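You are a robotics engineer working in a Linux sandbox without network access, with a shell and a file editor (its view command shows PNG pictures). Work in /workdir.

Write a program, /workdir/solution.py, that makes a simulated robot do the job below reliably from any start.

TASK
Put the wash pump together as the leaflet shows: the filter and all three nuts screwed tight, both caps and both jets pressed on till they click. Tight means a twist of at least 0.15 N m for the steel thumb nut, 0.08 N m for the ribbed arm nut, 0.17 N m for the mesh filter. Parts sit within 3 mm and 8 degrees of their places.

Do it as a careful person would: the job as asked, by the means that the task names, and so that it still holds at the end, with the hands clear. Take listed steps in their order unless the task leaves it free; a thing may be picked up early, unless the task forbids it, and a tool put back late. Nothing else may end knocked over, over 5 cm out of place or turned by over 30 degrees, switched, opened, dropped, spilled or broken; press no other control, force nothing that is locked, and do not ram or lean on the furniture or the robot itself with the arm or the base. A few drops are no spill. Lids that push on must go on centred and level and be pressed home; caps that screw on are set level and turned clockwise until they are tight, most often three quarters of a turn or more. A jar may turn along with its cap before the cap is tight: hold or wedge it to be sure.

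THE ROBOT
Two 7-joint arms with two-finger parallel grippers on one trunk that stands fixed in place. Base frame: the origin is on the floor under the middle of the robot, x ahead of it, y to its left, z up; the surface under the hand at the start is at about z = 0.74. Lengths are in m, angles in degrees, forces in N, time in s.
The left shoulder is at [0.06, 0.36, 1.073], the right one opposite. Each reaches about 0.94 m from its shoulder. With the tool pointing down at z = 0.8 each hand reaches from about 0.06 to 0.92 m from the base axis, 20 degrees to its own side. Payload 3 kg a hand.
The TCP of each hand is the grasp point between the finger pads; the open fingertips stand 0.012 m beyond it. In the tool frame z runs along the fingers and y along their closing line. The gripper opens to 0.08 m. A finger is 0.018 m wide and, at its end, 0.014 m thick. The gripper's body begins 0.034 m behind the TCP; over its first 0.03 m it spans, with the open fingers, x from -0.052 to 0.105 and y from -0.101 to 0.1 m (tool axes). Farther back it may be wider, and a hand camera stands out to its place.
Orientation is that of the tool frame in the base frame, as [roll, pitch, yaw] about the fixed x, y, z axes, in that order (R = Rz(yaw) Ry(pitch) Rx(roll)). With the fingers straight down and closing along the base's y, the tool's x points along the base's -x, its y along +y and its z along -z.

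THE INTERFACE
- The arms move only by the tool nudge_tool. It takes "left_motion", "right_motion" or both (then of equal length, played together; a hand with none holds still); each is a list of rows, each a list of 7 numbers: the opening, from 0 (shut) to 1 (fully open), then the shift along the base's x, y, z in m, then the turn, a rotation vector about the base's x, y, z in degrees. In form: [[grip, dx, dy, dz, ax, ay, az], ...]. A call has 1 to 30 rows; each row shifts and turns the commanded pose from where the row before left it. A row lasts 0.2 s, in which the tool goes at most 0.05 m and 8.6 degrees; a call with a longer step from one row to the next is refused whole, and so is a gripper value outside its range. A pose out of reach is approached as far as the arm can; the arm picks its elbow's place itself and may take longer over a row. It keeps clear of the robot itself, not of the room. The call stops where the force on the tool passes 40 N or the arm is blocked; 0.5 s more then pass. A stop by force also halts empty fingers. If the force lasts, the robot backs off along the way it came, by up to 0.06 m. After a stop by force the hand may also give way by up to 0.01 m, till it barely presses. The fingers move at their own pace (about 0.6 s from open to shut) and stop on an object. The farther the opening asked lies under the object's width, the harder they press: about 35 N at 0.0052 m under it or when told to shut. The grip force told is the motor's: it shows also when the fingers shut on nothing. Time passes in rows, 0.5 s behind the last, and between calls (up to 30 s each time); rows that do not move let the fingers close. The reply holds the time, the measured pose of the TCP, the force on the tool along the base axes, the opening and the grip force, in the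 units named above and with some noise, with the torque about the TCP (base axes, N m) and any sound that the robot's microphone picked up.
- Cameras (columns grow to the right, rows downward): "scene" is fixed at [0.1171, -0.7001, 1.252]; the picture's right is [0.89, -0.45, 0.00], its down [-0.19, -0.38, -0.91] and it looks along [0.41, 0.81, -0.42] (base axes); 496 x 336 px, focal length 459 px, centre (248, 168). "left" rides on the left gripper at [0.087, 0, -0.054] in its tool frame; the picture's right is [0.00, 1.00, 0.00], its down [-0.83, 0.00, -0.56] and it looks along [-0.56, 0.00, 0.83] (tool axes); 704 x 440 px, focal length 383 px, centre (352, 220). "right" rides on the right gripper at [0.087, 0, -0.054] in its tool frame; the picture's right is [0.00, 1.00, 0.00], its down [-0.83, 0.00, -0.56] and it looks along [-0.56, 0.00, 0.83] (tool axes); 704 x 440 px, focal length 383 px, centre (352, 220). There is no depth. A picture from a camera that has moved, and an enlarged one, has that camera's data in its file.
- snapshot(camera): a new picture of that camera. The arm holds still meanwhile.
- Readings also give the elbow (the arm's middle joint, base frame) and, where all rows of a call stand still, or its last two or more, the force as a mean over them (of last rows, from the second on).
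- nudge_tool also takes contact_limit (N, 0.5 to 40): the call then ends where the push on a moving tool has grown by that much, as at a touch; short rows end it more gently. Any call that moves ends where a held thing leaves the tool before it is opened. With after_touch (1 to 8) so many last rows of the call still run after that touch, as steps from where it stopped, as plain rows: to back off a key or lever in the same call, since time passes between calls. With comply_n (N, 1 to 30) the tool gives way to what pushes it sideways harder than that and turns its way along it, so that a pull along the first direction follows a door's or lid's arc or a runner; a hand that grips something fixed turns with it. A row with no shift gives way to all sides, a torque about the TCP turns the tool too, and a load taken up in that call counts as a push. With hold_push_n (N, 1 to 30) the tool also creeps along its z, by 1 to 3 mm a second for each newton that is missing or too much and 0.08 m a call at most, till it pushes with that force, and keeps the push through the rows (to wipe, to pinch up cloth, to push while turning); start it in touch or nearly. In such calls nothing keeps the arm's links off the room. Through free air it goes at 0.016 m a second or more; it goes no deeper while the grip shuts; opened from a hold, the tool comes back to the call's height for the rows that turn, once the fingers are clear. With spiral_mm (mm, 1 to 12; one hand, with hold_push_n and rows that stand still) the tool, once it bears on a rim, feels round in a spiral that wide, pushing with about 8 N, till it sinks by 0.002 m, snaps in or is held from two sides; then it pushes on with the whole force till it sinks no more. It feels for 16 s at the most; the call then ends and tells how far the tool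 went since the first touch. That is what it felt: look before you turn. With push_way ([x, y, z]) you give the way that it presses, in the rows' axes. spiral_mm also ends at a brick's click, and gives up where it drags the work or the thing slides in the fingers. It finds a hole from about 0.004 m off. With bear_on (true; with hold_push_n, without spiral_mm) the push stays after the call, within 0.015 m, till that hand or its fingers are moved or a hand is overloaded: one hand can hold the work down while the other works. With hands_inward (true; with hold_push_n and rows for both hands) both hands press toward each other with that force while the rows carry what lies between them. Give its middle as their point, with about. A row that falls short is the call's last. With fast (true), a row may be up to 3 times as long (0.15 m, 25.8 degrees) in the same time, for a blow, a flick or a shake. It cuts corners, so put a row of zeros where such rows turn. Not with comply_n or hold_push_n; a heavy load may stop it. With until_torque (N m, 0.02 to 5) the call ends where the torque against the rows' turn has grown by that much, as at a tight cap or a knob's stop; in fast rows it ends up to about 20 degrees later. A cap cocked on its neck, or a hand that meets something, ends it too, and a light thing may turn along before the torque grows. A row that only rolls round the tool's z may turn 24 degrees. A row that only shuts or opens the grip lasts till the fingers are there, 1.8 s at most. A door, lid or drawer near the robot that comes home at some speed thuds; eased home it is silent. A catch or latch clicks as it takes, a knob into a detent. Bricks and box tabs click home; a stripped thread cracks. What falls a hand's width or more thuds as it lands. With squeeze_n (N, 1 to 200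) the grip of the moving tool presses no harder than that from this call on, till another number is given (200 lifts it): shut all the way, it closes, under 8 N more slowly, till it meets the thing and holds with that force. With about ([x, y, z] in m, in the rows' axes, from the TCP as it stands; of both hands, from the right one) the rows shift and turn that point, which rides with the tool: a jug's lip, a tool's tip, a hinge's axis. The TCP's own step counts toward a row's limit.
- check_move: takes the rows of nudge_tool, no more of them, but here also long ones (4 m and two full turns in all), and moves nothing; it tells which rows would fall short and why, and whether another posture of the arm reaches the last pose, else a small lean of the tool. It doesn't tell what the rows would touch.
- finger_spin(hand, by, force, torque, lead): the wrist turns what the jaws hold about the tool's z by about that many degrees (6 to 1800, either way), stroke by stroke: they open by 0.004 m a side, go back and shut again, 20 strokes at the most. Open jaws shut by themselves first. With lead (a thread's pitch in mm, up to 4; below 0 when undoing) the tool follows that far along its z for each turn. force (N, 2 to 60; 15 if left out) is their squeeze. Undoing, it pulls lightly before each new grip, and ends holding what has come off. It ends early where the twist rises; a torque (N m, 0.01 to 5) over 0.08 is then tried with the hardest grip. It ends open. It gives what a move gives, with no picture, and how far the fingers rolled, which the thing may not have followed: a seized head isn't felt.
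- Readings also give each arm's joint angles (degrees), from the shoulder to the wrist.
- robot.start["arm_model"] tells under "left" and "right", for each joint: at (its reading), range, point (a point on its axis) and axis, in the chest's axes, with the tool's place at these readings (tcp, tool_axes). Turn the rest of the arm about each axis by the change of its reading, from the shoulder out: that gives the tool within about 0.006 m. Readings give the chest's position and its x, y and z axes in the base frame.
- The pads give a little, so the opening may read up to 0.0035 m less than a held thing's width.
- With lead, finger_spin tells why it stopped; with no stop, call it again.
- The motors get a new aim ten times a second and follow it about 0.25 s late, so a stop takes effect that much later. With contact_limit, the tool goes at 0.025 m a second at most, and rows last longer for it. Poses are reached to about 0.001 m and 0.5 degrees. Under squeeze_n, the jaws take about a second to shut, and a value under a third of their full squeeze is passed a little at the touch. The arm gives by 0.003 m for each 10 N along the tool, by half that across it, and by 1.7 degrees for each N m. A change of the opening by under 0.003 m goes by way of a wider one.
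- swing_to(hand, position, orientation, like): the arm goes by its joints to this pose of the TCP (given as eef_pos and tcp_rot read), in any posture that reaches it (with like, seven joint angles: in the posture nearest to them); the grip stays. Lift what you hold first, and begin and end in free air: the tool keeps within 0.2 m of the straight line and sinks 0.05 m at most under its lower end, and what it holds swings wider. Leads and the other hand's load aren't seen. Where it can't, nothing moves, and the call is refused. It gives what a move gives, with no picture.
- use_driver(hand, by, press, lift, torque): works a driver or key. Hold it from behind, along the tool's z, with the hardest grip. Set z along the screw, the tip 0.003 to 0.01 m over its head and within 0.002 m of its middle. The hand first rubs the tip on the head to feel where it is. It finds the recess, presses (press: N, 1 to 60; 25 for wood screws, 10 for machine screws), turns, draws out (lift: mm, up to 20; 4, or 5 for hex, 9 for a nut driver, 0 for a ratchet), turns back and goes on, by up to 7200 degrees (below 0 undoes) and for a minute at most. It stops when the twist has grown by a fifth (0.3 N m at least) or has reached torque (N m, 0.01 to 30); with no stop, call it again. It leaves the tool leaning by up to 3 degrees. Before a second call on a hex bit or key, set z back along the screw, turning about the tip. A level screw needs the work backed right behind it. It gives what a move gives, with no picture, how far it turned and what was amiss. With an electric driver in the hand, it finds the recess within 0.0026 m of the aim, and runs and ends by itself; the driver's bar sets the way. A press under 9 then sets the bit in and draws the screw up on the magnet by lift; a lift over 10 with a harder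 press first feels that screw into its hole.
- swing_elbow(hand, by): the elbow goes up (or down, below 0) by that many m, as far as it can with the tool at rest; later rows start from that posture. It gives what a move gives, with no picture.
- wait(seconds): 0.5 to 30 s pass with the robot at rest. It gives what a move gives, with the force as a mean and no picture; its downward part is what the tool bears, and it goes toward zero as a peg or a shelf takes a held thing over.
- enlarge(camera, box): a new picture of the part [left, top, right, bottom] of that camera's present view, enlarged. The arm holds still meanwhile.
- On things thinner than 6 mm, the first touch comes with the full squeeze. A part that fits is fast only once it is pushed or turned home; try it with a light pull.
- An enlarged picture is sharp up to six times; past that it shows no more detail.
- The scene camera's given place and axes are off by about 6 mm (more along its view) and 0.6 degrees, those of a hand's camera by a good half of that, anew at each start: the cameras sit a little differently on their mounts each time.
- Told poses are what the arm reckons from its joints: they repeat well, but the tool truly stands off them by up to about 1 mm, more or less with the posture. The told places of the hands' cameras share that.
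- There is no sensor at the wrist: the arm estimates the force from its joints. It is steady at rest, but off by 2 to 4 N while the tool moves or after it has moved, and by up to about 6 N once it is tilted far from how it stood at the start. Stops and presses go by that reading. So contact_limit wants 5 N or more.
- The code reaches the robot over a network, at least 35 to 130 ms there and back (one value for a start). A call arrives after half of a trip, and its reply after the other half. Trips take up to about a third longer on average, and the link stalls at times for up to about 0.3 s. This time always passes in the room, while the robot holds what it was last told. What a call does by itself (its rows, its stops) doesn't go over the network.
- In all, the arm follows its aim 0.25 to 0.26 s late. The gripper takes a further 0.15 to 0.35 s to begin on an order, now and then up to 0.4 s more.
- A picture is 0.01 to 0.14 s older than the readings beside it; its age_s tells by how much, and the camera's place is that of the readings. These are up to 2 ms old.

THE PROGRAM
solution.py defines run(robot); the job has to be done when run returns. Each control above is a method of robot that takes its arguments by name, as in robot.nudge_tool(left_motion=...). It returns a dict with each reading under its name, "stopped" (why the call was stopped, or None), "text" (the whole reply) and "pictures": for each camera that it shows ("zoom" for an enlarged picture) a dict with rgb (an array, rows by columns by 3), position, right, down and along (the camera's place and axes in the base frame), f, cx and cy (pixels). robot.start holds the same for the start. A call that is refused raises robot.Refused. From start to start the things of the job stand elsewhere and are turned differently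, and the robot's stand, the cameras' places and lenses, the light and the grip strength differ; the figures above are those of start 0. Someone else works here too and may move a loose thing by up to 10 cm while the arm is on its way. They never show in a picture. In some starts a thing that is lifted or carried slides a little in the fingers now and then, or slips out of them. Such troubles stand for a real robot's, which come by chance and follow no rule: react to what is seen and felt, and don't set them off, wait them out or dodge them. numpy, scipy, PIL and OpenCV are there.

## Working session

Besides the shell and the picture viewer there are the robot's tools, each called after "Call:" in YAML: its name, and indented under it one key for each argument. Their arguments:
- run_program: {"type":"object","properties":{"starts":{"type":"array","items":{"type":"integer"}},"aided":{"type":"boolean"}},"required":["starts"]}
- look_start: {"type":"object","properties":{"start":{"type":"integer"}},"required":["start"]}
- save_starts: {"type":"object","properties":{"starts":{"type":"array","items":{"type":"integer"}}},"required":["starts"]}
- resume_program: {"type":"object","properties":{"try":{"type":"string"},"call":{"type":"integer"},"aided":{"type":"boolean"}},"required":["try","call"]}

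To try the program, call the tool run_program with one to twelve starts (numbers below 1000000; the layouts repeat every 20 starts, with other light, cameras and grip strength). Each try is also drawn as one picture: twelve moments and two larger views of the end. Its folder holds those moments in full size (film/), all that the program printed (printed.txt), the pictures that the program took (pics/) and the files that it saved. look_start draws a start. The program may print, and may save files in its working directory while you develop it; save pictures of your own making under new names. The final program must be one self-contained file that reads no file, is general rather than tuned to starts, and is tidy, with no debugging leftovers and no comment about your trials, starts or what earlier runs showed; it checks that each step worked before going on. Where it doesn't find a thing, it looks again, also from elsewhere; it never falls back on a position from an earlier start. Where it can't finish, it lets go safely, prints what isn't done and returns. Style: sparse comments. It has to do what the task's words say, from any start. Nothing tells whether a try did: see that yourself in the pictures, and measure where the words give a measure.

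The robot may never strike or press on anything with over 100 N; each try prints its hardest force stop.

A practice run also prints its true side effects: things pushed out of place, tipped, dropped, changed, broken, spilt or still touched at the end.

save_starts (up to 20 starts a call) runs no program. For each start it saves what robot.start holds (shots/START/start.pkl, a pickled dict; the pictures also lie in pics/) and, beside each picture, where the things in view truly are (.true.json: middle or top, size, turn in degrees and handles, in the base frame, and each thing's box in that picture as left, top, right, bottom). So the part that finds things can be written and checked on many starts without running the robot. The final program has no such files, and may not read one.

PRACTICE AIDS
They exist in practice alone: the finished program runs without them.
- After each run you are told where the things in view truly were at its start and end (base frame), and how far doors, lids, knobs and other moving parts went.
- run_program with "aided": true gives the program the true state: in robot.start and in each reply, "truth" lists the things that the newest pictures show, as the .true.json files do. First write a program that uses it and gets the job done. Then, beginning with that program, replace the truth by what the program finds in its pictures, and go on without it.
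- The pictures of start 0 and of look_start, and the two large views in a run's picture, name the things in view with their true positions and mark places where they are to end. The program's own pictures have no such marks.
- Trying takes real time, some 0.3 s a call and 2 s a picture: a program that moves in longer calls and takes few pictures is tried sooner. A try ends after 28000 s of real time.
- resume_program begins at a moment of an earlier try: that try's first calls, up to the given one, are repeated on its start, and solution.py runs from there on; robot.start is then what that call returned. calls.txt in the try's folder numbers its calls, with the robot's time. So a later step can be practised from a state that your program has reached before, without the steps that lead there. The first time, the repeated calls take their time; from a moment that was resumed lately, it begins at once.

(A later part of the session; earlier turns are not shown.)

```bash
cd /workdir && cat src/b_view.py src/c_hand.py
```

```text
# ---------------------------------------------------------------- seeing

# A hand's frame is its tool frame turned over: z is up, and x points away from the camera.
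FLIP = np.diag([-1.0, 1.0, -1.0, 1.0])
MOUNT = np.array([[0, 0.8269, 0.5624, -86.6], [1, 0, 0, 0], [0, 0.5624, -0.8269, 54.0], [0, 0, 0, 1]])
WIDTH, HEIGHT, FOCUS = 704, 440, 382.6


def sample(image, uv):
    uv = np.asarray(uv, np.float32)
    return cv2.remap(image, uv[..., 0], uv[..., 1], cv2.INTER_LINEAR, borderMode=cv2.BORDER_REPLICATE)


def edge_field(image, floor):
    """Each pixel's edge direction as a doubled angle, of length near 1 where the edge is clear."""
    gx = cv2.Sobel(image, cv2.CV_32F, 1, 0, scale=1 / 8)
    gy = cv2.Sobel(image, cv2.CV_32F, 0, 1, scale=1 / 8)
    xx, xy, yy = (gx * gx).sum(2), (gx * gy).sum(2), (gy * gy).sum(2)
    return np.dstack([xx - yy, 2 * xy]) / (xx + yy + floor ** 2)[..., None]


def doubled(normals):
    return np.stack([normals[..., 0] ** 2 - normals[..., 1] ** 2, 2 * normals[..., 0] * normals[..., 1]], -1)


class View:
    """A picture from a hand's camera."""

    def __init__(self, hand, picture):
        self.hand, self.tool, self.gap = hand, hand.pose, hand.gap
        self.rgb, self.f = np.asarray(picture["rgb"]), picture["f"]
        self.centre = np.array([picture["cx"], picture["cy"]]) - 0.5
        self.masked = np.zeros(self.rgb.shape[:2], np.uint8)
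        self.image = cv2.GaussianBlur(self.rgb.astype(np.float32), (0, 0), 0.8)
        self.grain = max(float(np.median(norm(self.image[::3, 1::3][:, :200] - self.image[::3, ::3][:, :200], axis=2))), 0.5)

    @property
    def camera(self):
        return self.tool @ self.hand.mount

    @cached_property
    def tints(self):
        """Each pixel's brightness, red and blue against the mat's, as logarithms."""
        logs = np.log(self.image + 12)
        green = logs[..., 1] - (logs[..., 0] + logs[..., 2]) / 2
        mat = (green > 0.075) & (green < 0.22)
        logs = logs - np.median(logs[mat] if mat.any() else logs[0], axis=0)
        return np.dstack([logs.mean(2), logs[..., 0] - logs[..., 1], logs[..., 2] - logs[..., 1]])

    @cached_property
    def open_pixels(self):
        """The pixels that no finger covers."""
        rows, cols = self.rgb.shape[:2]
        rays = grid((2, 2), (cols, rows), 4, 0.0)
        rays = np.dstack([(rays[..., :2] - self.centre) / self.f, np.ones(rays.shape[:2])]) * 300
        shown = self.shows(apply(self.camera, rays.reshape(-1, 3)), 2.5).reshape(rays.shape[:2])
        return cv2.resize(shown.astype(np.uint8), (cols, rows), interpolation=cv2.INTER_NEAREST)

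    def from_hand(self):
        """This view in the hand's own frame."""
        view = copy.copy(self)
        view.tool = np.eye(4)
        return view

    def aim_point(self):
        """Where the camera's axis meets the table."""
        camera = self.camera
        return camera[:2, 3] + camera[:2, 2] * (TABLE - camera[2, 3]) / camera[2, 2]

    def project(self, points):
        local = apply(inv(self.camera), points)
        return self.centre + self.f * local[..., :2] / np.maximum(local[..., 2:], 1.0)

    def pixel(self, point):
        """The size of a pixel at that point."""
        return max(apply(inv(self.camera), point)[2], 30.0) / self.f

    def shows(self, points, margin=0.5):
        """Which points lie in the picture and not behind a finger."""
        uv = self.project(points)
        seen = (uv > 3).all(1) & (uv < np.array(self.rgb.shape[1::-1]) - 4).all(1)
        local, eye = apply(inv(self.tool), points), self.hand.mount[:3, 3]
        for half, inner, outer, low, high in ((9, 0, 15, -12, 5), (10, 7, 21, 5, 14), (11, 10, 27, 14, 40)):
            for side in (1, -1):
                ys = sorted([side * (self.gap / 2 + inner - margin), side * (self.gap / 2 + outer + margin)])
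                near, far, _ = cross_box(local, eye, [-half - margin, ys[0], low - margin], [half + margin, ys[1], high])
                seen &= far <= near
        return seen

    def edges_of(self, shape, pose, screens=()):
        """The shape's edge points that this view should show, in the shape's frame."""
        eye = self.camera[:3, 3]
        edges = shape.edges_from(apply(inv(pose), eye))
        edges = edges[self.shows(apply(pose, edges[:, :3]))]
        for other, place in [(shape, pose), *screens]:
            edges = edges[~other.hides(apply(inv(place) @ pose, edges[:, :3]), apply(inv(place), eye))]
        return edges

    def trace(self, edges, pose):
        """Pixels of edge points, and the edges' normals in the picture."""
        uv = self.project(apply(pose, edges[:, :3]))
        along = self.project(apply(pose, edges[:, :3] + 0.1 * edges[:, 3:])) - uv
        along /= norm(along, axis=1, keepdims=True) + 1e-9
        return uv, np.stack([along[:, 1], -along[:, 0]], 1)

    def nearest_edges(self, uv, normals, reach):
        """How far along each normal the picture has an edge, in pixels; nan where it has none."""
        steps = np.arange(-np.ceil(reach) - 1, np.ceil(reach) + 1.1, 0.5)
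        lines = uv[:, None] + steps[:, None] * normals[:, None]
        along = 1.5 * np.stack([-normals[:, 1], normals[:, 0]], 1)[:, None]
        left, middle, right = (sample(self.image, lines + k * along) for k in (-1, 0, 1))
        profile = (left + middle + right) / 3
        slope = norm(profile[:, 2:] - profile[:, :-2], axis=2)
        skew = norm(left - right, axis=2)[:, 2:-2] / 3
        before, here, after, steps = slope[:, :-2], slope[:, 1:-1], slope[:, 2:], steps[2:-2]
        peaks = (here >= before) & (here > after) & (here > 2.2 * self.grain) & (skew < 0.55 * here)
        merit = peaks * np.sqrt(here) * np.exp(-0.5 * (steps / (0.6 * reach)) ** 2)
        best = np.arange(len(uv)), merit.argmax(1)
        bend = np.minimum(before[best] - 2 * here[best] + after[best], -1e-6)
        return np.where(peaks[best], steps[best[1]] + 0.25 * (before[best] - after[best]) / bend, np.nan)


def search(view, shape, pose, span, turns=(0.0,), screens=()):
    """The best match of the shape among level shifts of up to span and the given turns."""
    pixel = view.pixel(pose[:3, 3])
    step = max(span / 14, pixel)
    field = cv2.GaussianBlur(edge_field(view.image, 3 * view.grain + 2), (0, 0), 0.6 * step / pixel)
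    ticks = np.arange(-np.ceil(span / step), np.ceil(span / step) + 1) * step
    shifts = np.stack(np.meshgrid(ticks, ticks, [0.0]), -1).reshape(-1, 3)
    best, best_pose = -1.0, pose
    for turn in turns:
        trial = pose @ frame(yaw=turn)
        edges = view.edges_of(shape, trial, screens)
        if len(edges) < 20:
            continue
        edges = edges[::len(edges) // 160 + 1]
        normals = view.trace(edges, trial)[1]
        uv = view.project(apply(trial, edges[:, :3]) + shifts[:, None])
        scores = (sample(field, uv) * doubled(normals)).sum(2).mean(1)
        if scores.max() > best:
            best, best_pose = scores.max(), moved(trial, shifts[scores.argmax()])
    return best_pose


def fit(views, shape, pose, slack, reach=2.0, screens=()):
    """Pulls the shape's edges onto the pictures'. slack tells how far the pose may be off: three shifts
    and three turns along the base's axes. Returns the pose and the share of the edges that were found."""
    slack = np.maximum(slack, 1e-4)
    total, share = np.zeros(6), 0.0
    for turn, span in enumerate(np.geomspace(reach, 0.25, 7)):
        now = moved(pose, total[:3], total[3:])
        if turn % 3 == 0:
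            seen = [(view, view.edges_of(shape, now, screens)) for view in views]
            seen = [(view, edges) for view, edges in seen if len(edges) >= 12]
        if not seen:
            return pose, 0.0
        rows, gaps, spans = [], [], []
        for view, edges in seen:
            pixel = view.pixel(now[:3, 3])
            uv, normals = view.trace(edges, now)
            nudged = [view.project(apply(moved(now, d[:3], d[3:]), edges[:, :3])) for d in 0.01 * np.eye(6)]
            rows.append(((np.stack(nudged) - uv) * normals).sum(2).T * pixel / 0.01)
            gaps.append(view.nearest_edges(uv, normals, max(span / pixel, 1.2)) * pixel)
            spans.append(np.full(len(edges), max(span, 1.2 * pixel)))
        rows, gaps, spans = np.vstack(rows), np.concatenate(gaps), np.concatenate(spans)
        found, step = np.isfinite(gaps), np.zeros(6)
        rows, gaps, spans = rows[found], gaps[found], spans[found]
        for _ in range(5):
            weights = 4000 / len(found) / (1 + ((gaps - rows @ step) / (0.4 * spans)) ** 2)
            step = np.linalg.solve(rows.T @ (rows * weights[:, None]) + np.diag(slack ** -2),
                                   rows.T @ (weights * gaps) - total / slack ** 2)
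        total += step
        share = np.sum(abs(gaps - rows @ step) < 0.8 * spans) / len(found)
    return moved(pose, total[:3], total[3:]), share


# ---------------------------------------------------------------- moving

REST = ((0, 0, 0), (0, 0, 0))


class Hand:
    """One arm with its gripper and camera."""

    def __init__(self, robot, name, readings):
        self.robot, self.name, self.readings = robot, name, readings
        self.side = 1 if name == "left" else -1
        self.shoulder = 1000 * np.add(robot.start["arm_model"][name]["point"][0], robot.start["chest position"])
        self.mount, self.calibrated, self.clicked, self.failures = MOUNT, False, False, []
        self.rest = frame(380, 500 * self.side, TABLE + 320)
        self.opening, self.yaw, self.aim, self.start = self.gap, 0.0, self.pose, self.pose

    @property
    def pose(self):
        pose = np.eye(4)
        pose[:3, :3] = Rotation.from_euler("xyz", self.readings[self.name + "_tcp_rot"], degrees=True).as_matrix()
        pose[:3, 3] = self.position
        return pose @ FLIP

    @property
    def position(self):
        return 1000 * np.array(self.readings[self.name + "_eef_pos"])

    @property
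    def gap(self):
        return 1000 * self.readings[self.name + "_finger_gap"]

    @property
    def force(self):
        return np.array(self.readings[self.name + "_ft_force"])

    def distance(self, point):
        return norm(np.asarray(point)[..., :2] - self.shoulder[:2], axis=-1)

    def strain(self, point, turns=0.0):
        """How unwillingly the arm works at that point, turned so far from its easy yaw."""
        distance = self.distance(point)
        awkward = 0.003 * max(distance - 730, 0) ** 2 + 0.004 * max(305 - distance, 0) ** 2
        crossed = 0.12 * max(-self.side * point[1] - 240, 0)
        failed = [heading(pose) - self.easy_yaw(point) for pose in self.failures if norm(pose[:2, 3] - point[:2]) < 50]
        again = np.any([abs(wrap(turns - turn)) < 35 for turn in failed], axis=0)
        return 0.004 * distance + awkward + crossed + (turns / 90) ** 2 + 5 * len(failed) + 6 * again

    def easy_yaw(self, point):
        """The yaw at that point which puts the wrist in the middle of its range."""
        dx, dy = np.asarray(point)[:2] - self.shoulder[:2]
        return np.degrees(np.arctan2(dy, dx)) - 45 * self.side

    def within_reach(self, pose):
        """The pose, shifted if the arm would be stretched or folded up there."""
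        x, y, z = apply(inv(pose), self.shoulder)
        to_wrist = np.hypot(np.hypot(x, y) - 88, z - 207)
        excess = to_wrist - np.clip(to_wrist, 240, 690)
        return moved(pose, (self.shoulder - pose[:3, 3]) * [1, 1, 0] * excess / self.distance(pose[:3, 3]))

    def call(self, control, **arguments):
        reply = getattr(self.robot, control)(**arguments)
        self.readings.update({key: value for key, value in reply.items() if key.startswith(("left_", "right_"))})
        for sound in re.findall(r"snap|pop", " ".join(re.findall(r"heard:.*", reply["text"]))):
            self.clicked = sound == "snap"
        return reply

    def play(self, rows, **options):
        """Runs rows of (shift, turn), or of (shift, turn, opening)."""
        table = []
        for shift, turn, *opening in rows:
            self.opening = float(np.clip(opening[0] if opening else self.opening, 0, 80))
            table.append([self.opening / 80, *(np.array(shift) / 1000).tolist(), *np.array(turn, float).tolist()])
        for first in range(0, len(table), 30):
            reply = self.call("nudge_tool", **{self.name + "_motion": table[first:first + 30]}, **options)
            for shift, turn, *_ in rows[first:first + 30]:
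                self.aim = moved(self.aim, shift, turn)
            self.follow(reply["stopped"] or options.keys() & {"hold_push_n", "comply_n"})
            if reply["stopped"]:
                break
        return reply

    def follow(self, anew):
        """Keeps track of the commanded pose: sticking joints scatter the measured one around it."""
        pose = self.pose
        shift, turn = pose[:3, 3] - self.aim[:3, 3], turn_between(self.aim, pose)
        gain = 1.0 if anew or norm(shift) > 2.5 or norm(turn) > 2 else 0.2
        self.aim = moved(self.aim, gain * shift, gain * turn)
        wrist = self.readings[self.name + "_joint angles"][6]
        guess = self.easy_yaw(pose[:3, 3]) + self.side * (wrist + 45)
        self.yaw = guess + wrap(heading(pose) - guess)

    def rows_to(self, *poses, pace=48.0):
        """Rows through the poses; each yaw is reached the way that the wrist can go."""
        rows, pose, yaw = [], self.aim, self.yaw
        for goal in poses:
            easy = self.easy_yaw(goal[:3, 3])
            spin = wrap(heading(goal) - yaw)
            if abs(yaw + spin - easy) > 165:
                spin = easy + wrap(heading(goal) - easy) - yaw
            lean = turn_between(moved(pose, turn=(0, 0, spin)), goal)
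            shift = goal[:3, 3] - pose[:3, 3]
            count = int(max(norm(shift) / pace, np.hypot(spin, norm(lean)) / 8.2)) + 1
            start = pose
            for k in np.arange(1, count + 1) / count:
                step = moved(moved(start, turn=(0, 0, spin)), turn=k * lean)
                step = moved(step, k * shift, (0, 0, (k - 1) * spin))
                rows.append((step[:3, 3] - pose[:3, 3], turn_between(pose, step)))
                pose = step
            yaw += spin
        return rows

    def move(self, *poses, opening=None, pace=48.0, **options):
        if opening is not None:
            self.opening = min(opening, 80.0)
        return self.play(self.rows_to(*poses, pace=pace) + [REST] * (not options), **options)

    def is_at(self, pose):
        return norm(self.position - pose[:3, 3]) < 4 and norm(turn_between(self.pose, pose)) < 3

    def swing(self, pose):
        angles = Rotation.from_matrix((pose @ FLIP)[:3, :3]).as_euler("xyz", degrees=True)
        self.call("swing_to", hand=self.name, position=(pose[:3, 3] / 1000).tolist(), orientation=angles.tolist())
        self.follow(True)

    def grip(self, opening, **options):
        return self.play([(*REST, opening)], **options)

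    def look(self, points=None, margin=6.0):
        """A picture, enlarged to the given points if there are any."""
        if points is not None:
            local = apply(inv(self.pose @ self.mount), points)
            uv = np.array([WIDTH, HEIGHT]) / 2 + FOCUS * local[:, :2] / np.maximum(local[:, 2:], 1)
            size = np.ptp(uv, axis=0) + 2 * margin * FOCUS / max(local[:, 2].min(), 30)
            size = np.array([WIDTH, HEIGHT]) * max(size[0] / WIDTH, size[1] / HEIGHT, 0.25)
            if size[0] < 0.9 * WIDTH:
                corner = np.clip((uv.min(0) + uv.max(0) - size) / 2, 0, np.array([WIDTH, HEIGHT]) - size)
                box = [int(v) for v in (*corner, *(corner + size))]
                return View(self, self.call("enlarge", camera=self.name, box=box)["pictures"]["zoom"])
        return View(self, self.call("snapshot", camera=self.name)["pictures"][self.name])


def aimed_at(point, distance, yaw, pitch=0.0):
    """The hand's pose that has the point in the middle of the picture."""
    pose = frame(yaw=yaw, pitch=pitch)
    return moved(pose, np.asarray(point) - apply(pose @ MOUNT, (0, 0, distance)))


def corners(shape, pose):
    x, y = shape.half
    return apply(pose, [(i * x, j * y, z) for i in (1, -1) for j in (1, -1) for z in (0, shape.height)])
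```

```bash
cd /workdir && cat src/d_find.py src/e_plan.py
```

```text
# ---------------------------------------------------------------- finding things on the mat

# The heights at which a thing shows its outline best, and its colour against the mat's: brightness, red, blue.
LOOKS = {
    "housing": ([30.0], (0.0, 0.08, 0.17)),
    "seal": ([8.0], (-0.5, 0.44, -0.11)),
    "impeller": ([2.0], (0.15, 0.1, 0.08)),
    "impeller cap": ([9.5], (-0.15, 0.39, 0.67)),
    "cover": ([3.8], (-0.4, -0.32, 0.6)),
    "thumb nut": ([17.8], (0.3, 0.09, 0.13)),
    "valve": ([13.6, 33.5], (-1.1, 0.04, 0.08)),
    "valve cap": ([23.8], (0.03, 0.58, 0.35)),
    "filter": ([45.6], (-0.85, 0.07, 0.11)),
    "strainer": ([22.6], (0.25, -0.01, 0.2)),
    "thrust ring": ([9.8], (0.0, 0.19, -0.75)),
    "spray arm": ([9.1], (0.4, 0.09, 0.13)),
    "arm nut": ([14.6], (-0.65, 0.09, 0.14)),
    "jet": ([10.2], (-0.15, 0.5, -0.46)),
}
AREA = np.array([[120.0, -620.0], [1040.0, 620.0]])


def likeness(tints, colour):
    off = tints - np.float32(colour)
    spread = 0.045 + 0.2 * np.hypot(*colour[1:])
    return np.exp(-0.5 * ((off[..., 0] / 0.4) ** 2 + (off[..., 1] ** 2 + off[..., 2] ** 2) / spread ** 2))


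def bare(tints):
    """How surely each pixel shows the mat."""
    off = np.hypot(tints[..., 1] + tints[..., 2], 0.6 * (tints[..., 1] - tints[..., 2]))
    return np.clip((0.15 - off) / 0.05, 0, 1) * (tints[..., 0] > -0.8)


def grid(low, high, cell, z):
    xs, ys = np.arange(low[0], high[0], cell), np.arange(low[1], high[1], cell)
    return np.stack(np.meshgrid(xs, ys, [z]), -1)[:, :, 0]


def flattened(view, points):
    """Where the points of a level grid lie in the picture, and which of them it shows."""
    uv = view.project(points).astype(np.float32)
    return uv, cv2.remap(view.open_pixels, uv[..., 0], uv[..., 1], cv2.INTER_NEAREST) > 0


def stencils(shape, level, cell, yaw):
    """The thing's outline, face and surround at that height, as seen from above."""
    size = int((norm(shape.half) if shape.period else shape.radius) / cell + 12 / cell)
    points = grid([-size * cell] * 2, [(size + 0.5) * cell] * 2, cell, level - 0.7)
    face = shape.holds(apply(frame(yaw=-yaw), points)).astype(np.uint8)
    edges = shape.edges[abs(shape.edges[:, 2] - level) < 1.6]
    places, along = apply(frame(yaw=yaw), edges[:, :3]), apply(frame(yaw=yaw), edges[:, 3:])
    outline = np.zeros(face.shape + (2,), np.float32)
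    np.add.at(outline, tuple(np.round(places[:, 1::-1] / cell + size).astype(int).T), -doubled(along[:, :2]) / len(edges))
    body = cv2.fillConvexPoly(face.copy(), cv2.convexHull(cv2.findNonZero(face)), 1)
    away = cv2.distanceTransform(1 - body, cv2.DIST_L2, 3) * cell
    surround = (away > 3) & (away < 9)
    return outline, np.float32(face / face.sum()), np.float32(surround / surround.sum())


def match(views, shape, colour, points, level, cell, yaws):
    """How well the thing would explain the pictures at each point of a level grid, and at which yaw."""
    layers, counts = np.zeros(points.shape[:2] + (4,), np.float32), np.full(points.shape[:2], 1e-3, np.float32)
    for view in views:
        uv, seen = flattened(view, points)
        seen &= sample(view.masked, uv) == 0
        tints = sample(view.tints, uv)
        field = edge_field(sample(view.image, uv), 3 * view.grain + 2)
        ground = likeness(tints, LOOKS["housing"][1]) if points[0, 0, 2] - level > TABLE + 1 else bare(tints)
        layers += np.dstack([field, likeness(tints, colour), ground]) * seen[..., None]
        counts += seen
    layers = [np.ascontiguousarray(layers[..., k] / counts) for k in range(4)]
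    best, best_yaw = np.zeros(counts.shape, np.float32), np.zeros(counts.shape)
    for yaw in yaws:
        outline, face, surround = stencils(shape, level, cell, yaw)
        edge = sum(cv2.filter2D(layers[k], -1, np.ascontiguousarray(outline[..., k])) for k in (0, 1))
        score = np.maximum(edge, 0) * cv2.filter2D(layers[2], -1, face) * (0.25 + cv2.filter2D(layers[3], -1, surround))
        best_yaw[score > best] = yaw
        best = np.maximum(best, score)
    return best, best_yaw


def spot(views, name, count=5, ground=TABLE):
    """The likeliest places of a thing in one hand's pictures, as (score, thing)."""
    shape, (levels, colour) = SHAPES[name], LOOKS[name]
    cell, yaws = (2.5, range(0, shape.period, 4)) if shape.period >= 180 else (1.25, [0])
    middles = np.array([view.aim_point() for view in views])
    low, high = np.maximum(middles.min(0) - 330, AREA[0]), np.minimum(middles.max(0) + 330, AREA[1])
    scores = 1.0
    for level in levels:
        points = grid(low, high, cell, ground + level)
        score, yaw = match(views, shape, colour, points, level, cell, yaws)
        scores = scores * cv2.dilate(score, np.ones((len(levels),) * 2)) ** (1 / len(levels))
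    found = []
    for _ in range(count):
        row, col = np.unravel_index(scores.argmax(), scores.shape)
        found.append((float(scores[row, col]), Thing(name, frame(*points[row, col, :2], ground, yaw[row, col]))))
        cv2.circle(scores, (int(col), int(row)), int(max(shape.half.min(), 14) / cell), 0, -1)
    return found


def resting_pose(views, part, screens):
    """Tries each way in which the part can lie, or else lean on something. Returns its place on the ground,
    its pose there and the share of its edges that were found."""
    # The inner edges on the two ends count several times: often they alone tell the ends apart.
    marked, matches = copy.copy(part.shape), []
    r, z = norm(marked.edges[:, :2], axis=1), marked.edges[:, 2]
    telling = (r < marked.radius - 1.5) & (np.minimum(z, marked.height - z) < 1)
    marked.edges = np.vstack([marked.edges] + [marked.edges[telling]] * 3)
    propped = [part.shape.leaning(lean) for lean in (15, 30, 45, 60, 120, 140, 160) if part.shape.period < 180]
    for k, rest in enumerate(part.shape.rests + propped):
        if k == len(part.shape.rests) and max(match[3] for match in matches) > 0.5:
            break
        shape, lying = Assembly([(marked, rest)], frame()), 5 < tilt(rest) < 170
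        turns = range(0, 360, 12) if lying else range(0, part.shape.period or 1, 3)
        for view in views:
            start = search(view, shape, part.pose, 24, turns, screens)
            for turn in (0, 180)[:1 + lying]:
                place, share = fit(views, shape, start @ frame(yaw=turn), (3, 3, 0.7, 2, 2, 8), 2.5, screens)
                count = sum(len(other.edges_of(shape, place, screens)) for other in views)
                matches.append(((share - 0.28) * count ** 0.5, upright(place, part.ground), rest, share))
    return max(matches, key=lambda match: match[0])[1:]


# ---------------------------------------------------------------- keeping clear

def silhouettes(view, things, margin):
    """The pixels that the things cover, with a margin in mm."""
    mask = np.zeros(view.rgb.shape[:2], np.uint8)
    for shape, pose in things:
        feet = shape.tops * [1, 1, 0]
        uv = view.project(apply(pose, np.vstack([shape.tops, feet])))
        hull = cv2.convexHull(np.clip(uv, -3000, 3000).astype(np.int32))
        cv2.fillConvexPoly(mask, hull, 1)
        cv2.polylines(mask, [hull], True, 1, int(min(2 * margin / view.pixel(pose[:3, 3]), 99)) + 1)
    return mask


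class Terrain:
    """The mat, and whatever stands on or beside it that is not part of the job."""
    CELL = 4.0

    def __init__(self, views, things):
        self.cells = grid(*AREA, self.CELL, TABLE)
        mat, strange, shown = np.zeros((3, *self.cells.shape[:2]), bool)
        for view in views:
            seen, empty, known = self.read(view, things)
            mat, strange, shown = mat | seen & empty, strange | seen & ~empty & ~known, shown | seen
        blocked = cv2.morphologyEx(np.uint8(~mat & (strange | ~shown)), cv2.MORPH_OPEN, np.ones((2, 2), np.uint8))
        self.free = blocked == 0

        # What rises behind the mat may be a leaning leaflet; what lies beside it is taken for a mound.
        index = np.arange(blocked.shape[1])
        last_free = np.maximum.accumulate(np.where(self.free, index, -1), axis=1)
        behind = np.where(last_free < 0, 0, index - last_free)
        beside = cv2.distanceTransform(blocked, cv2.DIST_L2, 3)
        across = self.free.sum(1, keepdims=True) * self.CELL > 200
        depth = np.where(across, behind, beside) * self.CELL
        heights = np.minimum(np.where(across, 18, -4) + 1.5 * depth, 270)
        self.tops = (self.cells + heights[..., None] * [0, 0, 1])[depth > 0]

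    def read(self, view, things):
        uv, seen = flattened(view, self.cells)
        return seen, sample(bare(view.tints), uv) > 0.5, sample(silhouettes(view, things, 4), uv) > 0

    def changed(self, view, things, near):
        """Whether the picture shows something new on the mat near that point."""
        seen, empty, known = self.read(view, things)
        doubtful = cv2.dilate(np.uint8(~self.free), np.ones((19, 19), np.uint8)) > 0
        new = seen & ~empty & ~known & ~doubtful & (norm(self.cells[..., :2] - near[:2], axis=2) < 120)
        # Glare has a strange colour too, but no sharp outline.
        colours = np.ascontiguousarray(view.tints[..., 1:])
        sharp = norm(cv2.morphologyEx(colours, cv2.MORPH_GRADIENT, np.ones((5, 5), np.uint8)), axis=2) > 0.11
        sharp = cv2.dilate(np.uint8(sharp & (silhouettes(view, things, 4) == 0)), np.ones((15, 15), np.uint8))
        new = cv2.erode(np.uint8(new), np.ones((3, 3), np.uint8)) > 0
        return np.sum(new & (sample(sharp, flattened(view, self.cells)[0]) > 0)) >= 2

    def forget(self, part):
        """Clears what a fallen part has added to the obstacles."""
        reach = np.hypot(part.shape.half.min(), part.shape.height / 2) + 8
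        self.tops = self.tops[norm(self.tops[:, :2] - part.place[:2], axis=1) > reach]
        self.free |= norm(self.cells[..., :2] - part.place[:2], axis=2) <= reach

    def room(self, things):
        """Each cell's distance from the nearest thing or edge."""
        free = np.uint8(self.free)
        for shape, pose in things:
            cols, rows = np.round((apply(pose, shape.tops)[:, :2] - AREA[0]) / self.CELL).astype(int).T
            free[np.clip(rows, 0, free.shape[0] - 1), np.clip(cols, 0, free.shape[1] - 1)] = 0
        return cv2.distanceTransform(free, cv2.DIST_L2, 5) * self.CELL


def hand_boxes(opening):
    """The hand's underside: from x, to x, from |y|, to |y|, height."""
    inner = opening / 2
    return np.array([(-9, 9, inner, inner + 14.5, -12), (-10, 10, inner, inner + 21, 5), (-11, 11, inner, inner + 27, 14),
                     (-21, 21, 0, 102, 34), (-33, 33, 0, 105, 56), (28, 53, 0, 18, 42), (-106, -73, 0, 23, 46),
                     (-75, 0, 0, 16, 60), (-55, 55, 0, 55, 100)])


def clearances(tops, point, opening, yaws, sight=0.0, pitch=0.0):
    """The room that the hand has at that point for each yaw, up to 12 mm. Whatever would
    hide a thing of radius sight from the camera counts against it as well."""
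    tops = tops - point
    tops = tops[(np.hypot(tops[:, 0], tops[:, 1]) < 125 + 2 * abs(pitch)) & (tops[:, 2] > -20)]
    x0, x1, y0, y1, low = hand_boxes(opening).T[..., None]
    rooms = []
    for yaw in yaws:
        x, y, z = apply(inv(frame(yaw=yaw, pitch=pitch)), tops).T
        dx, dy = np.maximum(np.maximum(x0 - x, x - x1), 0), np.maximum(np.maximum(y0 - abs(y), abs(y) - y1), 0)
        gaps = np.sqrt(dx ** 2 + dy ** 2 + (2 * np.maximum(low - z, 0)) ** 2)
        room = gaps.min(initial=12.0) - 2 * np.log1p(np.sum(gaps == 0))
        hidden = (abs(y) < sight) & (x < -sight) & (x > -90) & (z > -x - sight - 12)
        rooms.append(room * (1 - 0.4 * min(hidden.sum() / 12, 1)) if room > 0 else room)
    return np.array(rooms)


def lowest(pitch):
    """The least height of the hand over the ground at that pitch."""
    return 2 + 12 * np.cos(np.radians(pitch)) + 9 * np.sin(np.radians(abs(pitch)))


def safe_height(tops, pose, opening, load):
    """The height at which the hand, placed and turned like the pose, clears everything.
    load is the radius of what it holds and how far that hangs down."""
    tops = tops[norm(tops[:, :2] - pose[:2, 3], axis=1) < 140]
    x, y, z = apply(frame(yaw=-heading(pose)), tops - [*pose[:2, 3], 0]).T
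    x0, x1, _, y1, low = np.vstack([hand_boxes(opening), (-load[0], load[0], 0, load[0], -load[1])]).T[..., None]
    under = (x > x0 - 15) & (x < x1 + 15) & (abs(y) < y1 + 15)
    return (z - low)[under].max(initial=TABLE + max(load[1], 12)) + 22
```

```bash
cd /workdir && ls runs/046_start1043 runs/046_start1045 && grep -n -i -B25 -A12 "met something" runs/046_start1043/log.txt | cut -c1-260
```

```text
runs/046_start1043:
calls.txt
film
film.png
fits
log.txt
pics
printed.txt
solution.py
state_143.pkl
state_165.pkl
state_233.pkl
state_302.pkl
state_323.pkl
state_353.pkl
state_391.pkl
state_412.pkl
state_436.pkl
state_459.pkl
state_527.pkl
state_562.pkl
state_589.pkl
state_65.pkl
state_89.pkl
views

runs/046_start1045:
calls.txt
film
film.png
fits
log.txt
pics
printed.txt
solution.py
state_116.pkl
state_314.pkl
state_65.pkl
state_87.pkl
views
785- 481 t747     fit#282 v151 housing (516.52 1.42 739.61 | 0.17 0.30 -93.9) 0.62  -
786- 481 t747     fit#283 v151 spray arm (519.01 36.15 819.27 | -0.03 0.03 86.1) 0.87  -
787- 482 t747     fit#284 v152 arm nut (519.32 36.65 835.80 | -0.24 0.34 25.8) 0.15  -
788- 482 t747     fit#285 v152 arm nut (518.93 36.24 837.49 | -0.14 0.11 25.8) 0.14  -
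789- 482 t747     fit#286 v152 arm nut (519.40 36.60 839.00 | -0.21 0.15 25.8) 0.20  -
790- 482 t747     fit#287 v152 arm nut (519.53 36.32 844.94 | 0.26 0.12 25.8) 0.61  -
791- 482 t747     fit#288 v152 arm nut (519.51 36.34 844.97 | 0.27 0.13 25.8) 0.60  -
792- 482 t747     fit#289 v152 arm nut (519.50 36.35 844.99 | 0.26 0.13 25.8) 0.60  -
793- 482 t747   over 9.03
794- 482 t747 screw arm nut  
795- 483 t750     l nudge 9  (518.70 36.70 894.50 | -0.21 0.06 10.1) gap 35.7/0 [-0.8, -1.1, -0.3] [-0.17, -0.11, -0.06]  
796- 484 t752     l nudge 1 {'contact_limit': 15} (518.50 36.70 861.40 | -0.21 0.06 10.0) gap 35.7/0 [-1.8, -0.1, -0.6] [-0.05, -0.29, -0.13]  
797- 485 t757     l nudge 18 {'squeeze_n': 15} (518.00 36.70 860.10 | -0.30 -0.05 9.9) gap 35.3/0 [-0.3, 1.0, -0.6] [-0.15, 0.01, -0.08]  
798- 486 t763     l nudge 18 {'squeeze_n': 15} (518.50 36.50 859.60 | -0.21 0.06 9.7) gap 35.7/0 [-1.1, -0.3, -1.6] [-0.1, -0.26, -0.17]  
799- 487 t768     l nudge 18 {'squeeze_n': 15} (517.90 36.40 859.40 | -0.23 0.16 9.9) gap 35.0/0 [-1.4, 0.3, -1.2] [-0.1, -0.24, -0.12]  
800- 488 t773     l nudge 18 {'squeeze_n': 15} (518.40 37.00 858.50 | -0.10 -0.02 9.9) gap 35.0/0 [-1.0, -0.2, -1.6] [-0.11, -0.24, -0.15]  
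801- 489 t778     l nudge 18 {'squeeze_n': 15} (518.40 36.20 857.40 | -0.08 -0.12 9.9) gap 35.3/0 [-1.4, 0.0, -1.4] [-0.21, -0.23, 0.18]  
802- 490 t783     l nudge 18 {'squeeze_n': 15} (518.40 36.60 857.10 | -0.39 -0.07 9.7) gap 35.0/0 [-1.5, -0.8, -0.8] [-0.05, -0.28, -0.07]  
803- 491 t788     l nudge 18 {'squeeze_n': 15} (518.60 36.50 856.30 | -0.08 -0.12 10.1) gap 35.3/0 [-0.9, -1.2, -1.3] [0.09, -0.06, -0.19]  
804- 492 t793     l nudge 18 {'squeeze_n': 15} (518.80 36.50 855.70 | -0.18 -0.13 9.9) gap 35.3/0 [-1.2, 0.1, 0.0] [-0.08, -0.2, -0.04]  
805- 493 t798     l nudge 18 {'squeeze_n': 15} (518.90 36.50 855.30 | -0.41 0.03 9.9) gap 35.0/0 [0.0, 0.3, -1.1] [-0.27, -0.24, -0.1]  
806- 494 t803     l nudge 18 {'squeeze_n': 15} (518.40 36.20 855.20 | -0.31 0.05 9.8) gap 35.3/0 [-0.5, -0.1, -1.8] [-0.17, 0.09, -0.09]  
807- 495 t808     l nudge 18 {'squeeze_n': 15} (518.50 36.30 855.10 | -0.23 0.16 10.0) gap 35.3/0 [-1.5, -0.3, -1.0] [0.0, -0.1, -0.2]  
808- 496 t813     l nudge 18 {'squeeze_n': 15} (518.60 36.70 855.60 | -0.30 -0.05 9.9) gap 35.7/0 [-1.0, -0.5, -2.2] [-0.15, -0.21, -0.25]  
809- 497 t816     l nudge 18 {'squeeze_n': 15} (517.10 36.30 855.10 | 0.26 0.18 -127.4) gap 29.3/16 [-1.9, 0.2, -1.3] [0.07, -0.1, -0.12] stopped in row 9 (left hand): the force on the tool passed its limit at 40 N (the readings 
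810: 497 t816   ! screw Trouble('the hand met something')
811- 497 t816 survey
812- 498 t818     l nudge 3  (517.00 35.90 911.90 | 0.24 -0.18 -127.5) gap 35.3/0 [-0.4, -0.1, -0.3] [-0.19, -0.04, -0.14]  
813- 499 t822     l nudge 20  (715.00 218.30 1067.80 | -9.32 19.13 24.9) gap 80.2/0 [-2.3, -0.1, 0.9] [0.01, -0.33, -0.24]  
814- 501 t824     l nudge 5  (543.50 218.30 1067.20 | -9.06 19.66 25.0) gap 80.2/0 [-1.3, 0.4, -1.0] [0.01, -0.05, -0.16]  
815- 503 t826     l nudge 5  (374.10 217.60 1068.10 | -8.95 19.10 25.1) gap 80.2/0 [-0.6, -0.8, -1.0] [0.05, -0.09, -0.17]  
816- 505 t828     l nudge 7  (379.40 500.20 1060.50 | 0.00 0.60 -0.1) gap 80.2/0 [-0.6, -0.8, -1.1] [-0.01, -0.32, -0.2]  
817- 506 t831     r nudge 11  (713.80 -218.40 1067.50 | 9.09 19.44 -24.8) gap 80.2/0 [-2.7, -0.5, 1.0] [-0.1, -0.56, -0.01]  
818- 508 t832     r nudge 5  (543.90 -217.90 1068.40 | 9.25 19.37 -25.0) gap 80.2/0 [-0.4, -1.5, 0.9] [0.09, -0.16, -0.04]  
819- 510 t834     r nudge 5  (374.00 -217.80 1067.80 | 8.99 19.49 -25.3) gap 80.2/0 [-2.6, -1.2, 1.8] [0.06, -0.35, -0.04]  
820- 511 t834     fit#290 v155 housing (515.60 17.19 739.20 | 0.12 0.25 -93.1) 0.65  -
821- 511 t834     fit#291 v153 housing (771.32 118.01 742.97 | -0.00 0.13 -171.9) 0.22  -
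822- 511 t834     fit#292 v158 housing (516.21 17.62 739.41 | 0.09 0.20 -93.1) 0.75  -
```

```bash
cd /workdir && cat runs/046_start1045/printed.txt | head -40; grep -n -i -B14 -A8 "left the fingers" runs/046_start1045/log.txt | cut -c1-260 | head -80; cat dev/sh.py; cat dev/vw.py; cat dev/log.py
```

```text
cover: it left the fingers
cover: the cover is not where it seemed to be
cover: no cover is to be seen
cover: the cover is not where it seemed to be
cover: no cover is to be seen
cover: the cover is not where it seemed to be
cover: no cover is to be seen
cover: the cover is not where it seemed to be
cover: no cover is to be seen
cover: the cover is not where it seemed to be
cover: no cover is to be seen
cover: the cover is not where it seemed to be
FAIL cover r over 0.2 call 314 t606 real 851
Not done: cover, thumb nut, thumb nut, valve, valve cap, filter, strainer, thrust ring, spray arm, arm nut, jet, jet
244- 118 t168     r nudge 13  (379.10 -498.90 1060.10 | 0.10 -0.00 -0.3) gap 21.3/0 [-0.2, 0.0, 0.4] [-0.14, 0.05, -0.07]  
245- 118 t168 pick cover cover
246- 119 t171     l nudge 10  (664.90 237.00 887.60 | -0.14 0.03 -56.4) gap 30.1/0 [-0.8, 0.0, -0.9] [-0.09, 0.12, 0.02]  
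247- 120 t171     fit#122 v46 cover (666.93 236.16 739.96 | 0.02 0.00 20.0) 0.81  -
248- 121 t172     l nudge 2  (666.90 236.90 848.20 | -0.08 -0.06 -56.3) gap 30.1/0 [0.1, -1.2, -1.8] [0.12, 0.25, 0.13]  
249- 122 t172     fit#123 v47 cover (667.00 236.47 740.00 | 0.03 -0.01 20.0) 0.79  -
250- 123 t175     l nudge 2 {'contact_limit': 10} (666.70 236.70 794.50 | -0.14 0.03 -56.3) gap 30.1/0 [-1.4, 2.6, 0.4] [-0.39, 0.09, 0.09]  
251- 124 t175     fit#124 v48 cover (666.99 236.04 740.27 | 0.00 0.02 20.1) 0.79  -
252- 125 t177     l nudge 1 {'squeeze_n': 30} (666.60 236.70 794.60 | -0.00 0.00 -56.4) gap 17.3/29 [-0.1, 1.0, 0.6] [-0.11, 0.08, 0.08]  
253- 126 t177     fit#125 v49 cover (0.79 -0.24 -54.05 | -0.17 -0.05 76.5) 0.78 (666.84 235.91 740.55 | -0.14 0.11 20.1) -
254- 126 t177   grasp (0.77 -0.24 -54.33 | 0.00 -0.00 76.5) seen (0.79 -0.24 -54.05 | -0.17 -0.05 76.5)
255- 126 t177 insert cover
256- 127 t179     l nudge 3  (667.20 236.20 866.10 | -0.06 0.08 -56.5) gap 0.0/27 [-0.1, 1.7, -1.4] [-0.31, 0.07, 0.11] stopped in row 3 (left hand): the held thing left the tool; the commanded pose is now the  
257- 128 t180     l nudge 1  (667.30 236.20 866.00 | -0.06 0.08 -56.5) gap 28.1/0 [-0.5, 1.8, -0.6] [-0.34, 0.03, 0.17]  
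258: 128 t180   ! insert Trouble('it left the fingers')
259- 128 t180 survey
260- 129 t182     l nudge 6  (690.70 169.60 1067.60 | 8.87 19.55 -25.2) gap 79.6/0 [-2.1, 1.1, -2.2] [-0.04, 0.14, 0.19]  
261- 131 t184     l nudge 5  (544.20 161.50 1069.20 | 9.15 19.42 -24.7) gap 79.6/0 [-1.3, 0.5, 0.3] [-0.18, 0.13, 0.05]  
262- 133 t186     l nudge 5  (373.60 162.20 1067.30 | 9.28 19.25 -25.2) gap 79.6/0 [-0.5, 1.4, 0.3] [-0.28, 0.22, 0.2]  
263- 135 t189     l nudge 9  (379.20 500.40 1060.10 | -0.20 0.00 -0.1) gap 79.6/0 [-0.8, 0.4, -0.9] [-0.15, 0.01, -0.04]  
264- 136 t192     r nudge 11  (690.30 -168.70 1067.30 | -8.89 19.54 25.0) gap 80.0/0 [0.6, -0.2, 0.4] [-0.14, 0.01, -0.01]  
265- 138 t194     r nudge 5  (544.00 -162.80 1068.80 | -8.91 19.43 24.9) gap 80.0/0 [-0.4, -1.8, 0.0] [0.06, 0.01, 0.08]  
266- 140 t196     r nudge 5  (374.00 -161.80 1068.40 | -9.29 19.35 25.1) gap 80.0/0 [1.4, 0.2, -0.2] [-0.18, 0.16, 0.04]  
# sh.py run out n1 n2 ... : montage of saved views (upright)
exec(open('/workdir/dev/vw.py').read())
ims=[np.ascontiguousarray(load_view(sys.argv[1],int(n)).rgb[::-1,::-1,::-1]) for n in sys.argv[3:]]
ims=[cv2.resize(i,(528,330),interpolation=cv2.INTER_AREA) for i in ims]
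while len(ims)%3: ims.append(ims[0]*0)
cv2.imwrite(sys.argv[2],np.vstack([np.hstack(ims[k:k+3]) for k in range(0,len(ims),3)]))
"""load saved views:  exec(open('dev/vw.py').read())"""
import glob,pickle,os,sys,re
SRC=''.join(open(f).read() for f in sorted(glob.glob('/workdir/src/*.py'))); exec(SRC); exec(open('/workdir/dev/hooks.py').read()); SAVE=False
class FakeHand:
    calibrated=True
def load_view(run,n):
    d=pickle.load(open('/workdir/runs/%s/views/%d.pkl'%(run,n),'rb'))
    h=FakeHand(); h.pose,h.gap,h.mount,h.name=d['tool'],d['gap'],d['mount'],d['hand']
    v=View(h,dict(rgb=cv2.imdecode(d['png'],1),f=d['f'],cx=d['cx'],cy=d['cy'])); v.d=d
    v.pump=[Thing(*t) for t in d['pump']]; v.loose=[Thing(*t) for t in d['loose']]
    return v
def picks(run):
    """(name, [(view id, pose)...]) for each pick"""
    out=[];cur=None
    for l in open('/workdir/runs/%s/log.txt'%run):
        m=re.match(r'\s*\d+ t\d+ pick (.*)',l)
        if m: cur=[]; out.append(cur); continue
        if ' insert' in l or ' ! ' in l or 'put_down' in l: cur=None
        m=re.search(r'fit#\d+ v(\d+) ([a-z ]+) \((\S+) (\S+) (\S+) \| \S+ \S+ (\S+)\) (\S+) (\(?)',l)
        if m and cur is not None and not m[8]: cur.append((m[2],int(m[1]),frame(float(m[3]),float(m[4]),float(m[5]),float(m[6])),float(m[7])))
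    return [c for c in out if len(c)==3]

# ======== dev log
import traceback
T0 = time.time(); LOG = open('log.txt', 'w', buffering=1); CALLS = [0]; STATE = {}
def log(*a): print('%4d t%.0f' % (CALLS[0], STATE.get('clock', 0)), *a, file=LOG)
def say(*a): log(*a); print(*a)
_call = Hand.call
def call(h, control, **kw):
    try: r = _call(h, control, **kw)
    except Exception as e:
        log('REFUSED', control, e); raise
    CALLS[0] += 1; STATE['clock'] = r.get('clock', STATE.get('clock', 0))
    if r.get('truth'): STATE['truth'] = r['truth']
    if control not in ('snapshot', 'enlarge'):
        extra = [l for l in r['text'].split('\n') if not l.startswith(('left_', 'right_', 'chest', 'clock', 'stopped', 'stops so')) and 'joints allow' not in l]
        rows = kw.get(h.name + '_motion', [])
        log('   ', h.name[0], control[:5], len(rows), {k: v for k, v in kw.items() if 'motion' not in k and k != 'hand'} or '', show(h.pose), 'gap %.1f/%.0f' % (h.gap, r[h.name + '_grip_force']), r[h.name + '_ft_force'], r[h.name + '_ft_torque'], (r['stopped'] or '')[:90], [e[:160] for e in extra] or '')
    return r
Hand.call = call
def truth(name, near=None):
    c = [(p, t) for t in STATE.get('truth', []) for n, p in true_poses([t]) if n == name]
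    if not c: return '-'
    p, t = min(c, key=lambda c: norm(c[0][:3, 3] - near) if near is not None else 0)
    return 'TRUE(%.0f %.0f %.0f yaw %.0f tilt %.0f)' % (*p[:3, 3], heading(p), t['tilt'])
_fit2 = fit
def fit(views, shape, pose, slack, reach=2.0, screens=()):
    out, share = _fit2(views, shape, pose, slack, reach, screens)
    name = ([k for k, s in SHAPES.items() if s is shape] + ['housing'])[0]
    inhand = np.allclose(views[0].tool, np.eye(4))
    world = JOB[0].hand.pose @ out if inhand else out
    log('    fit#%d v%d' % (_count[0], getattr(views[0], 'n', 0)), name, show(out), '%.2f' % share, show(world) if inhand else '', truth(name, world[:3, 3]))
    return out, share
JOB = [None]
_rp = resting_pose
def resting_pose(views, part, screens):
    global fit
    keep, fit = fit, _fit
    try: r = _rp(views, part, screens)
    finally: fit = keep
    log('  resting v%d share %.2f' % (views[-1].n, r[2])); return r
def traced(name, after=None):
    f = getattr(Job, name)
    def g(s, *a, **k):
        JOB[0] = s; log(name, *[getattr(x, 'name', '') for x in a])
        try: r = f(s, *a, **k)
        except Exception as e:
            log('  !', name, repr(e)); raise
        if after: after(s, r, *a)
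        return r
    setattr(Job, name, g)
traced('locate', lambda s, r, p: log('  rest', None if r is None else round(tilt(r)), show(p.pose), truth(p.name, p.place)))
traced('bench', lambda s, r, p: log('  bench', show(r)))
for n in ('stand_up', 'shift', 'survey', 'put_down', 'press_with_fingertips', 'set_on_anew', 'line_up_arm', 'draw_off'): traced(n)
traced('screw', lambda s, r, *a: (log if r else say)('  tight', r, truth('housing')))
traced('calibrate', lambda s, r: log('  mount', np.round(s.hand.mount[:3, 3] - MOUNT[:3, 3], 2), np.round(turn_between(MOUNT, s.hand.mount), 2)))
traced('find_parts', lambda s, r, g: [log('  found', t.name, show(t.pose)) for t in s.loose])
traced('pick', lambda s, r, *a: log('  grasp', show(s.grasp), 'seen', show(s.grasp_seen)))
traced('check_grasp', lambda s, r: log('  grasp', show(s.grasp), 'seen', show(s.grasp_seen)))
traced('insert', lambda s, r, step: log('  depth %.1f' % s.depth(step)))
traced('press', lambda s, r: log('  clicked', r))
traced('inspect', lambda s, r, step: (log('  over %.2f' % r), STATE.__setitem__('over', r)))
_do = Job.do
def do(s, step):
    JOB[0] = s
    ok = _do(s, step)
    (log if ok else say)('%s %s %s over %.1f call %d t%.0f real %.0f' % ('ok  ' if ok else 'FAIL', step.name, s.hand.name[0], STATE.get('over', 99), CALLS[0], STATE['clock'], time.time() - T0))
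    pickle.dump(dict(todo=len(s.todo) - 1, pump=[(t.name, t.pose) for t in s.pump], loose=[(t.name, t.pose) for t in s.loose], terrain=s.terrain and s.terrain.__dict__, hand=s.hand.name,
                     mounts=[h.mount for h in s.hands]), open('state_%d.pkl' % CALLS[0], 'wb'))
    return ok or (GO_ON and any(t.name == step.name for t in s.pump))
Job.do = do
GO_ON = False
_look = Hand.look
def look(h, *a, **k):
    v = _look(h, *a, **k); v.n = STATE['views'] = STATE.get('views', 0) + 1
    if SAVE:
        os.makedirs('views', exist_ok=True); s = JOB[0]
        pickle.dump(dict(hand=h.name, tool=v.tool, gap=v.gap, mount=h.mount, png=cv2.imencode('.png', v.rgb, [cv2.IMWRITE_PNG_COMPRESSION, 1])[1], f=v.f, cx=v.centre[0] + .5, cy=v.centre[1] + .5, truth=STATE.get('truth'),
            pump=[(t.name, t.pose) for t in s.pump], loose=[(t.name, t.pose) for t in s.loose], held=s.held and (s.held.name, s.grasp)), open('views/%d.pkl' % v.n, 'wb'))
    return v
Hand.look = look
_changed = Terrain.changed
def changed(t, view, things, near):
    r = _changed(t, view, things, near)
    if r:
        log('  changed v%d' % view.n); pickle.dump(t.__dict__, open('views/%d_terrain.pkl' % view.n, 'wb'))
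    return r
Terrain.changed = changed
START = int(os.getcwd().split('start')[-1]) if 'start' in os.getcwd() else -1
_run = run
def run(robot):
    try: _run(robot)
    except Exception:
        log(traceback.format_exc()); print(traceback.format_exc()[-400:])
```

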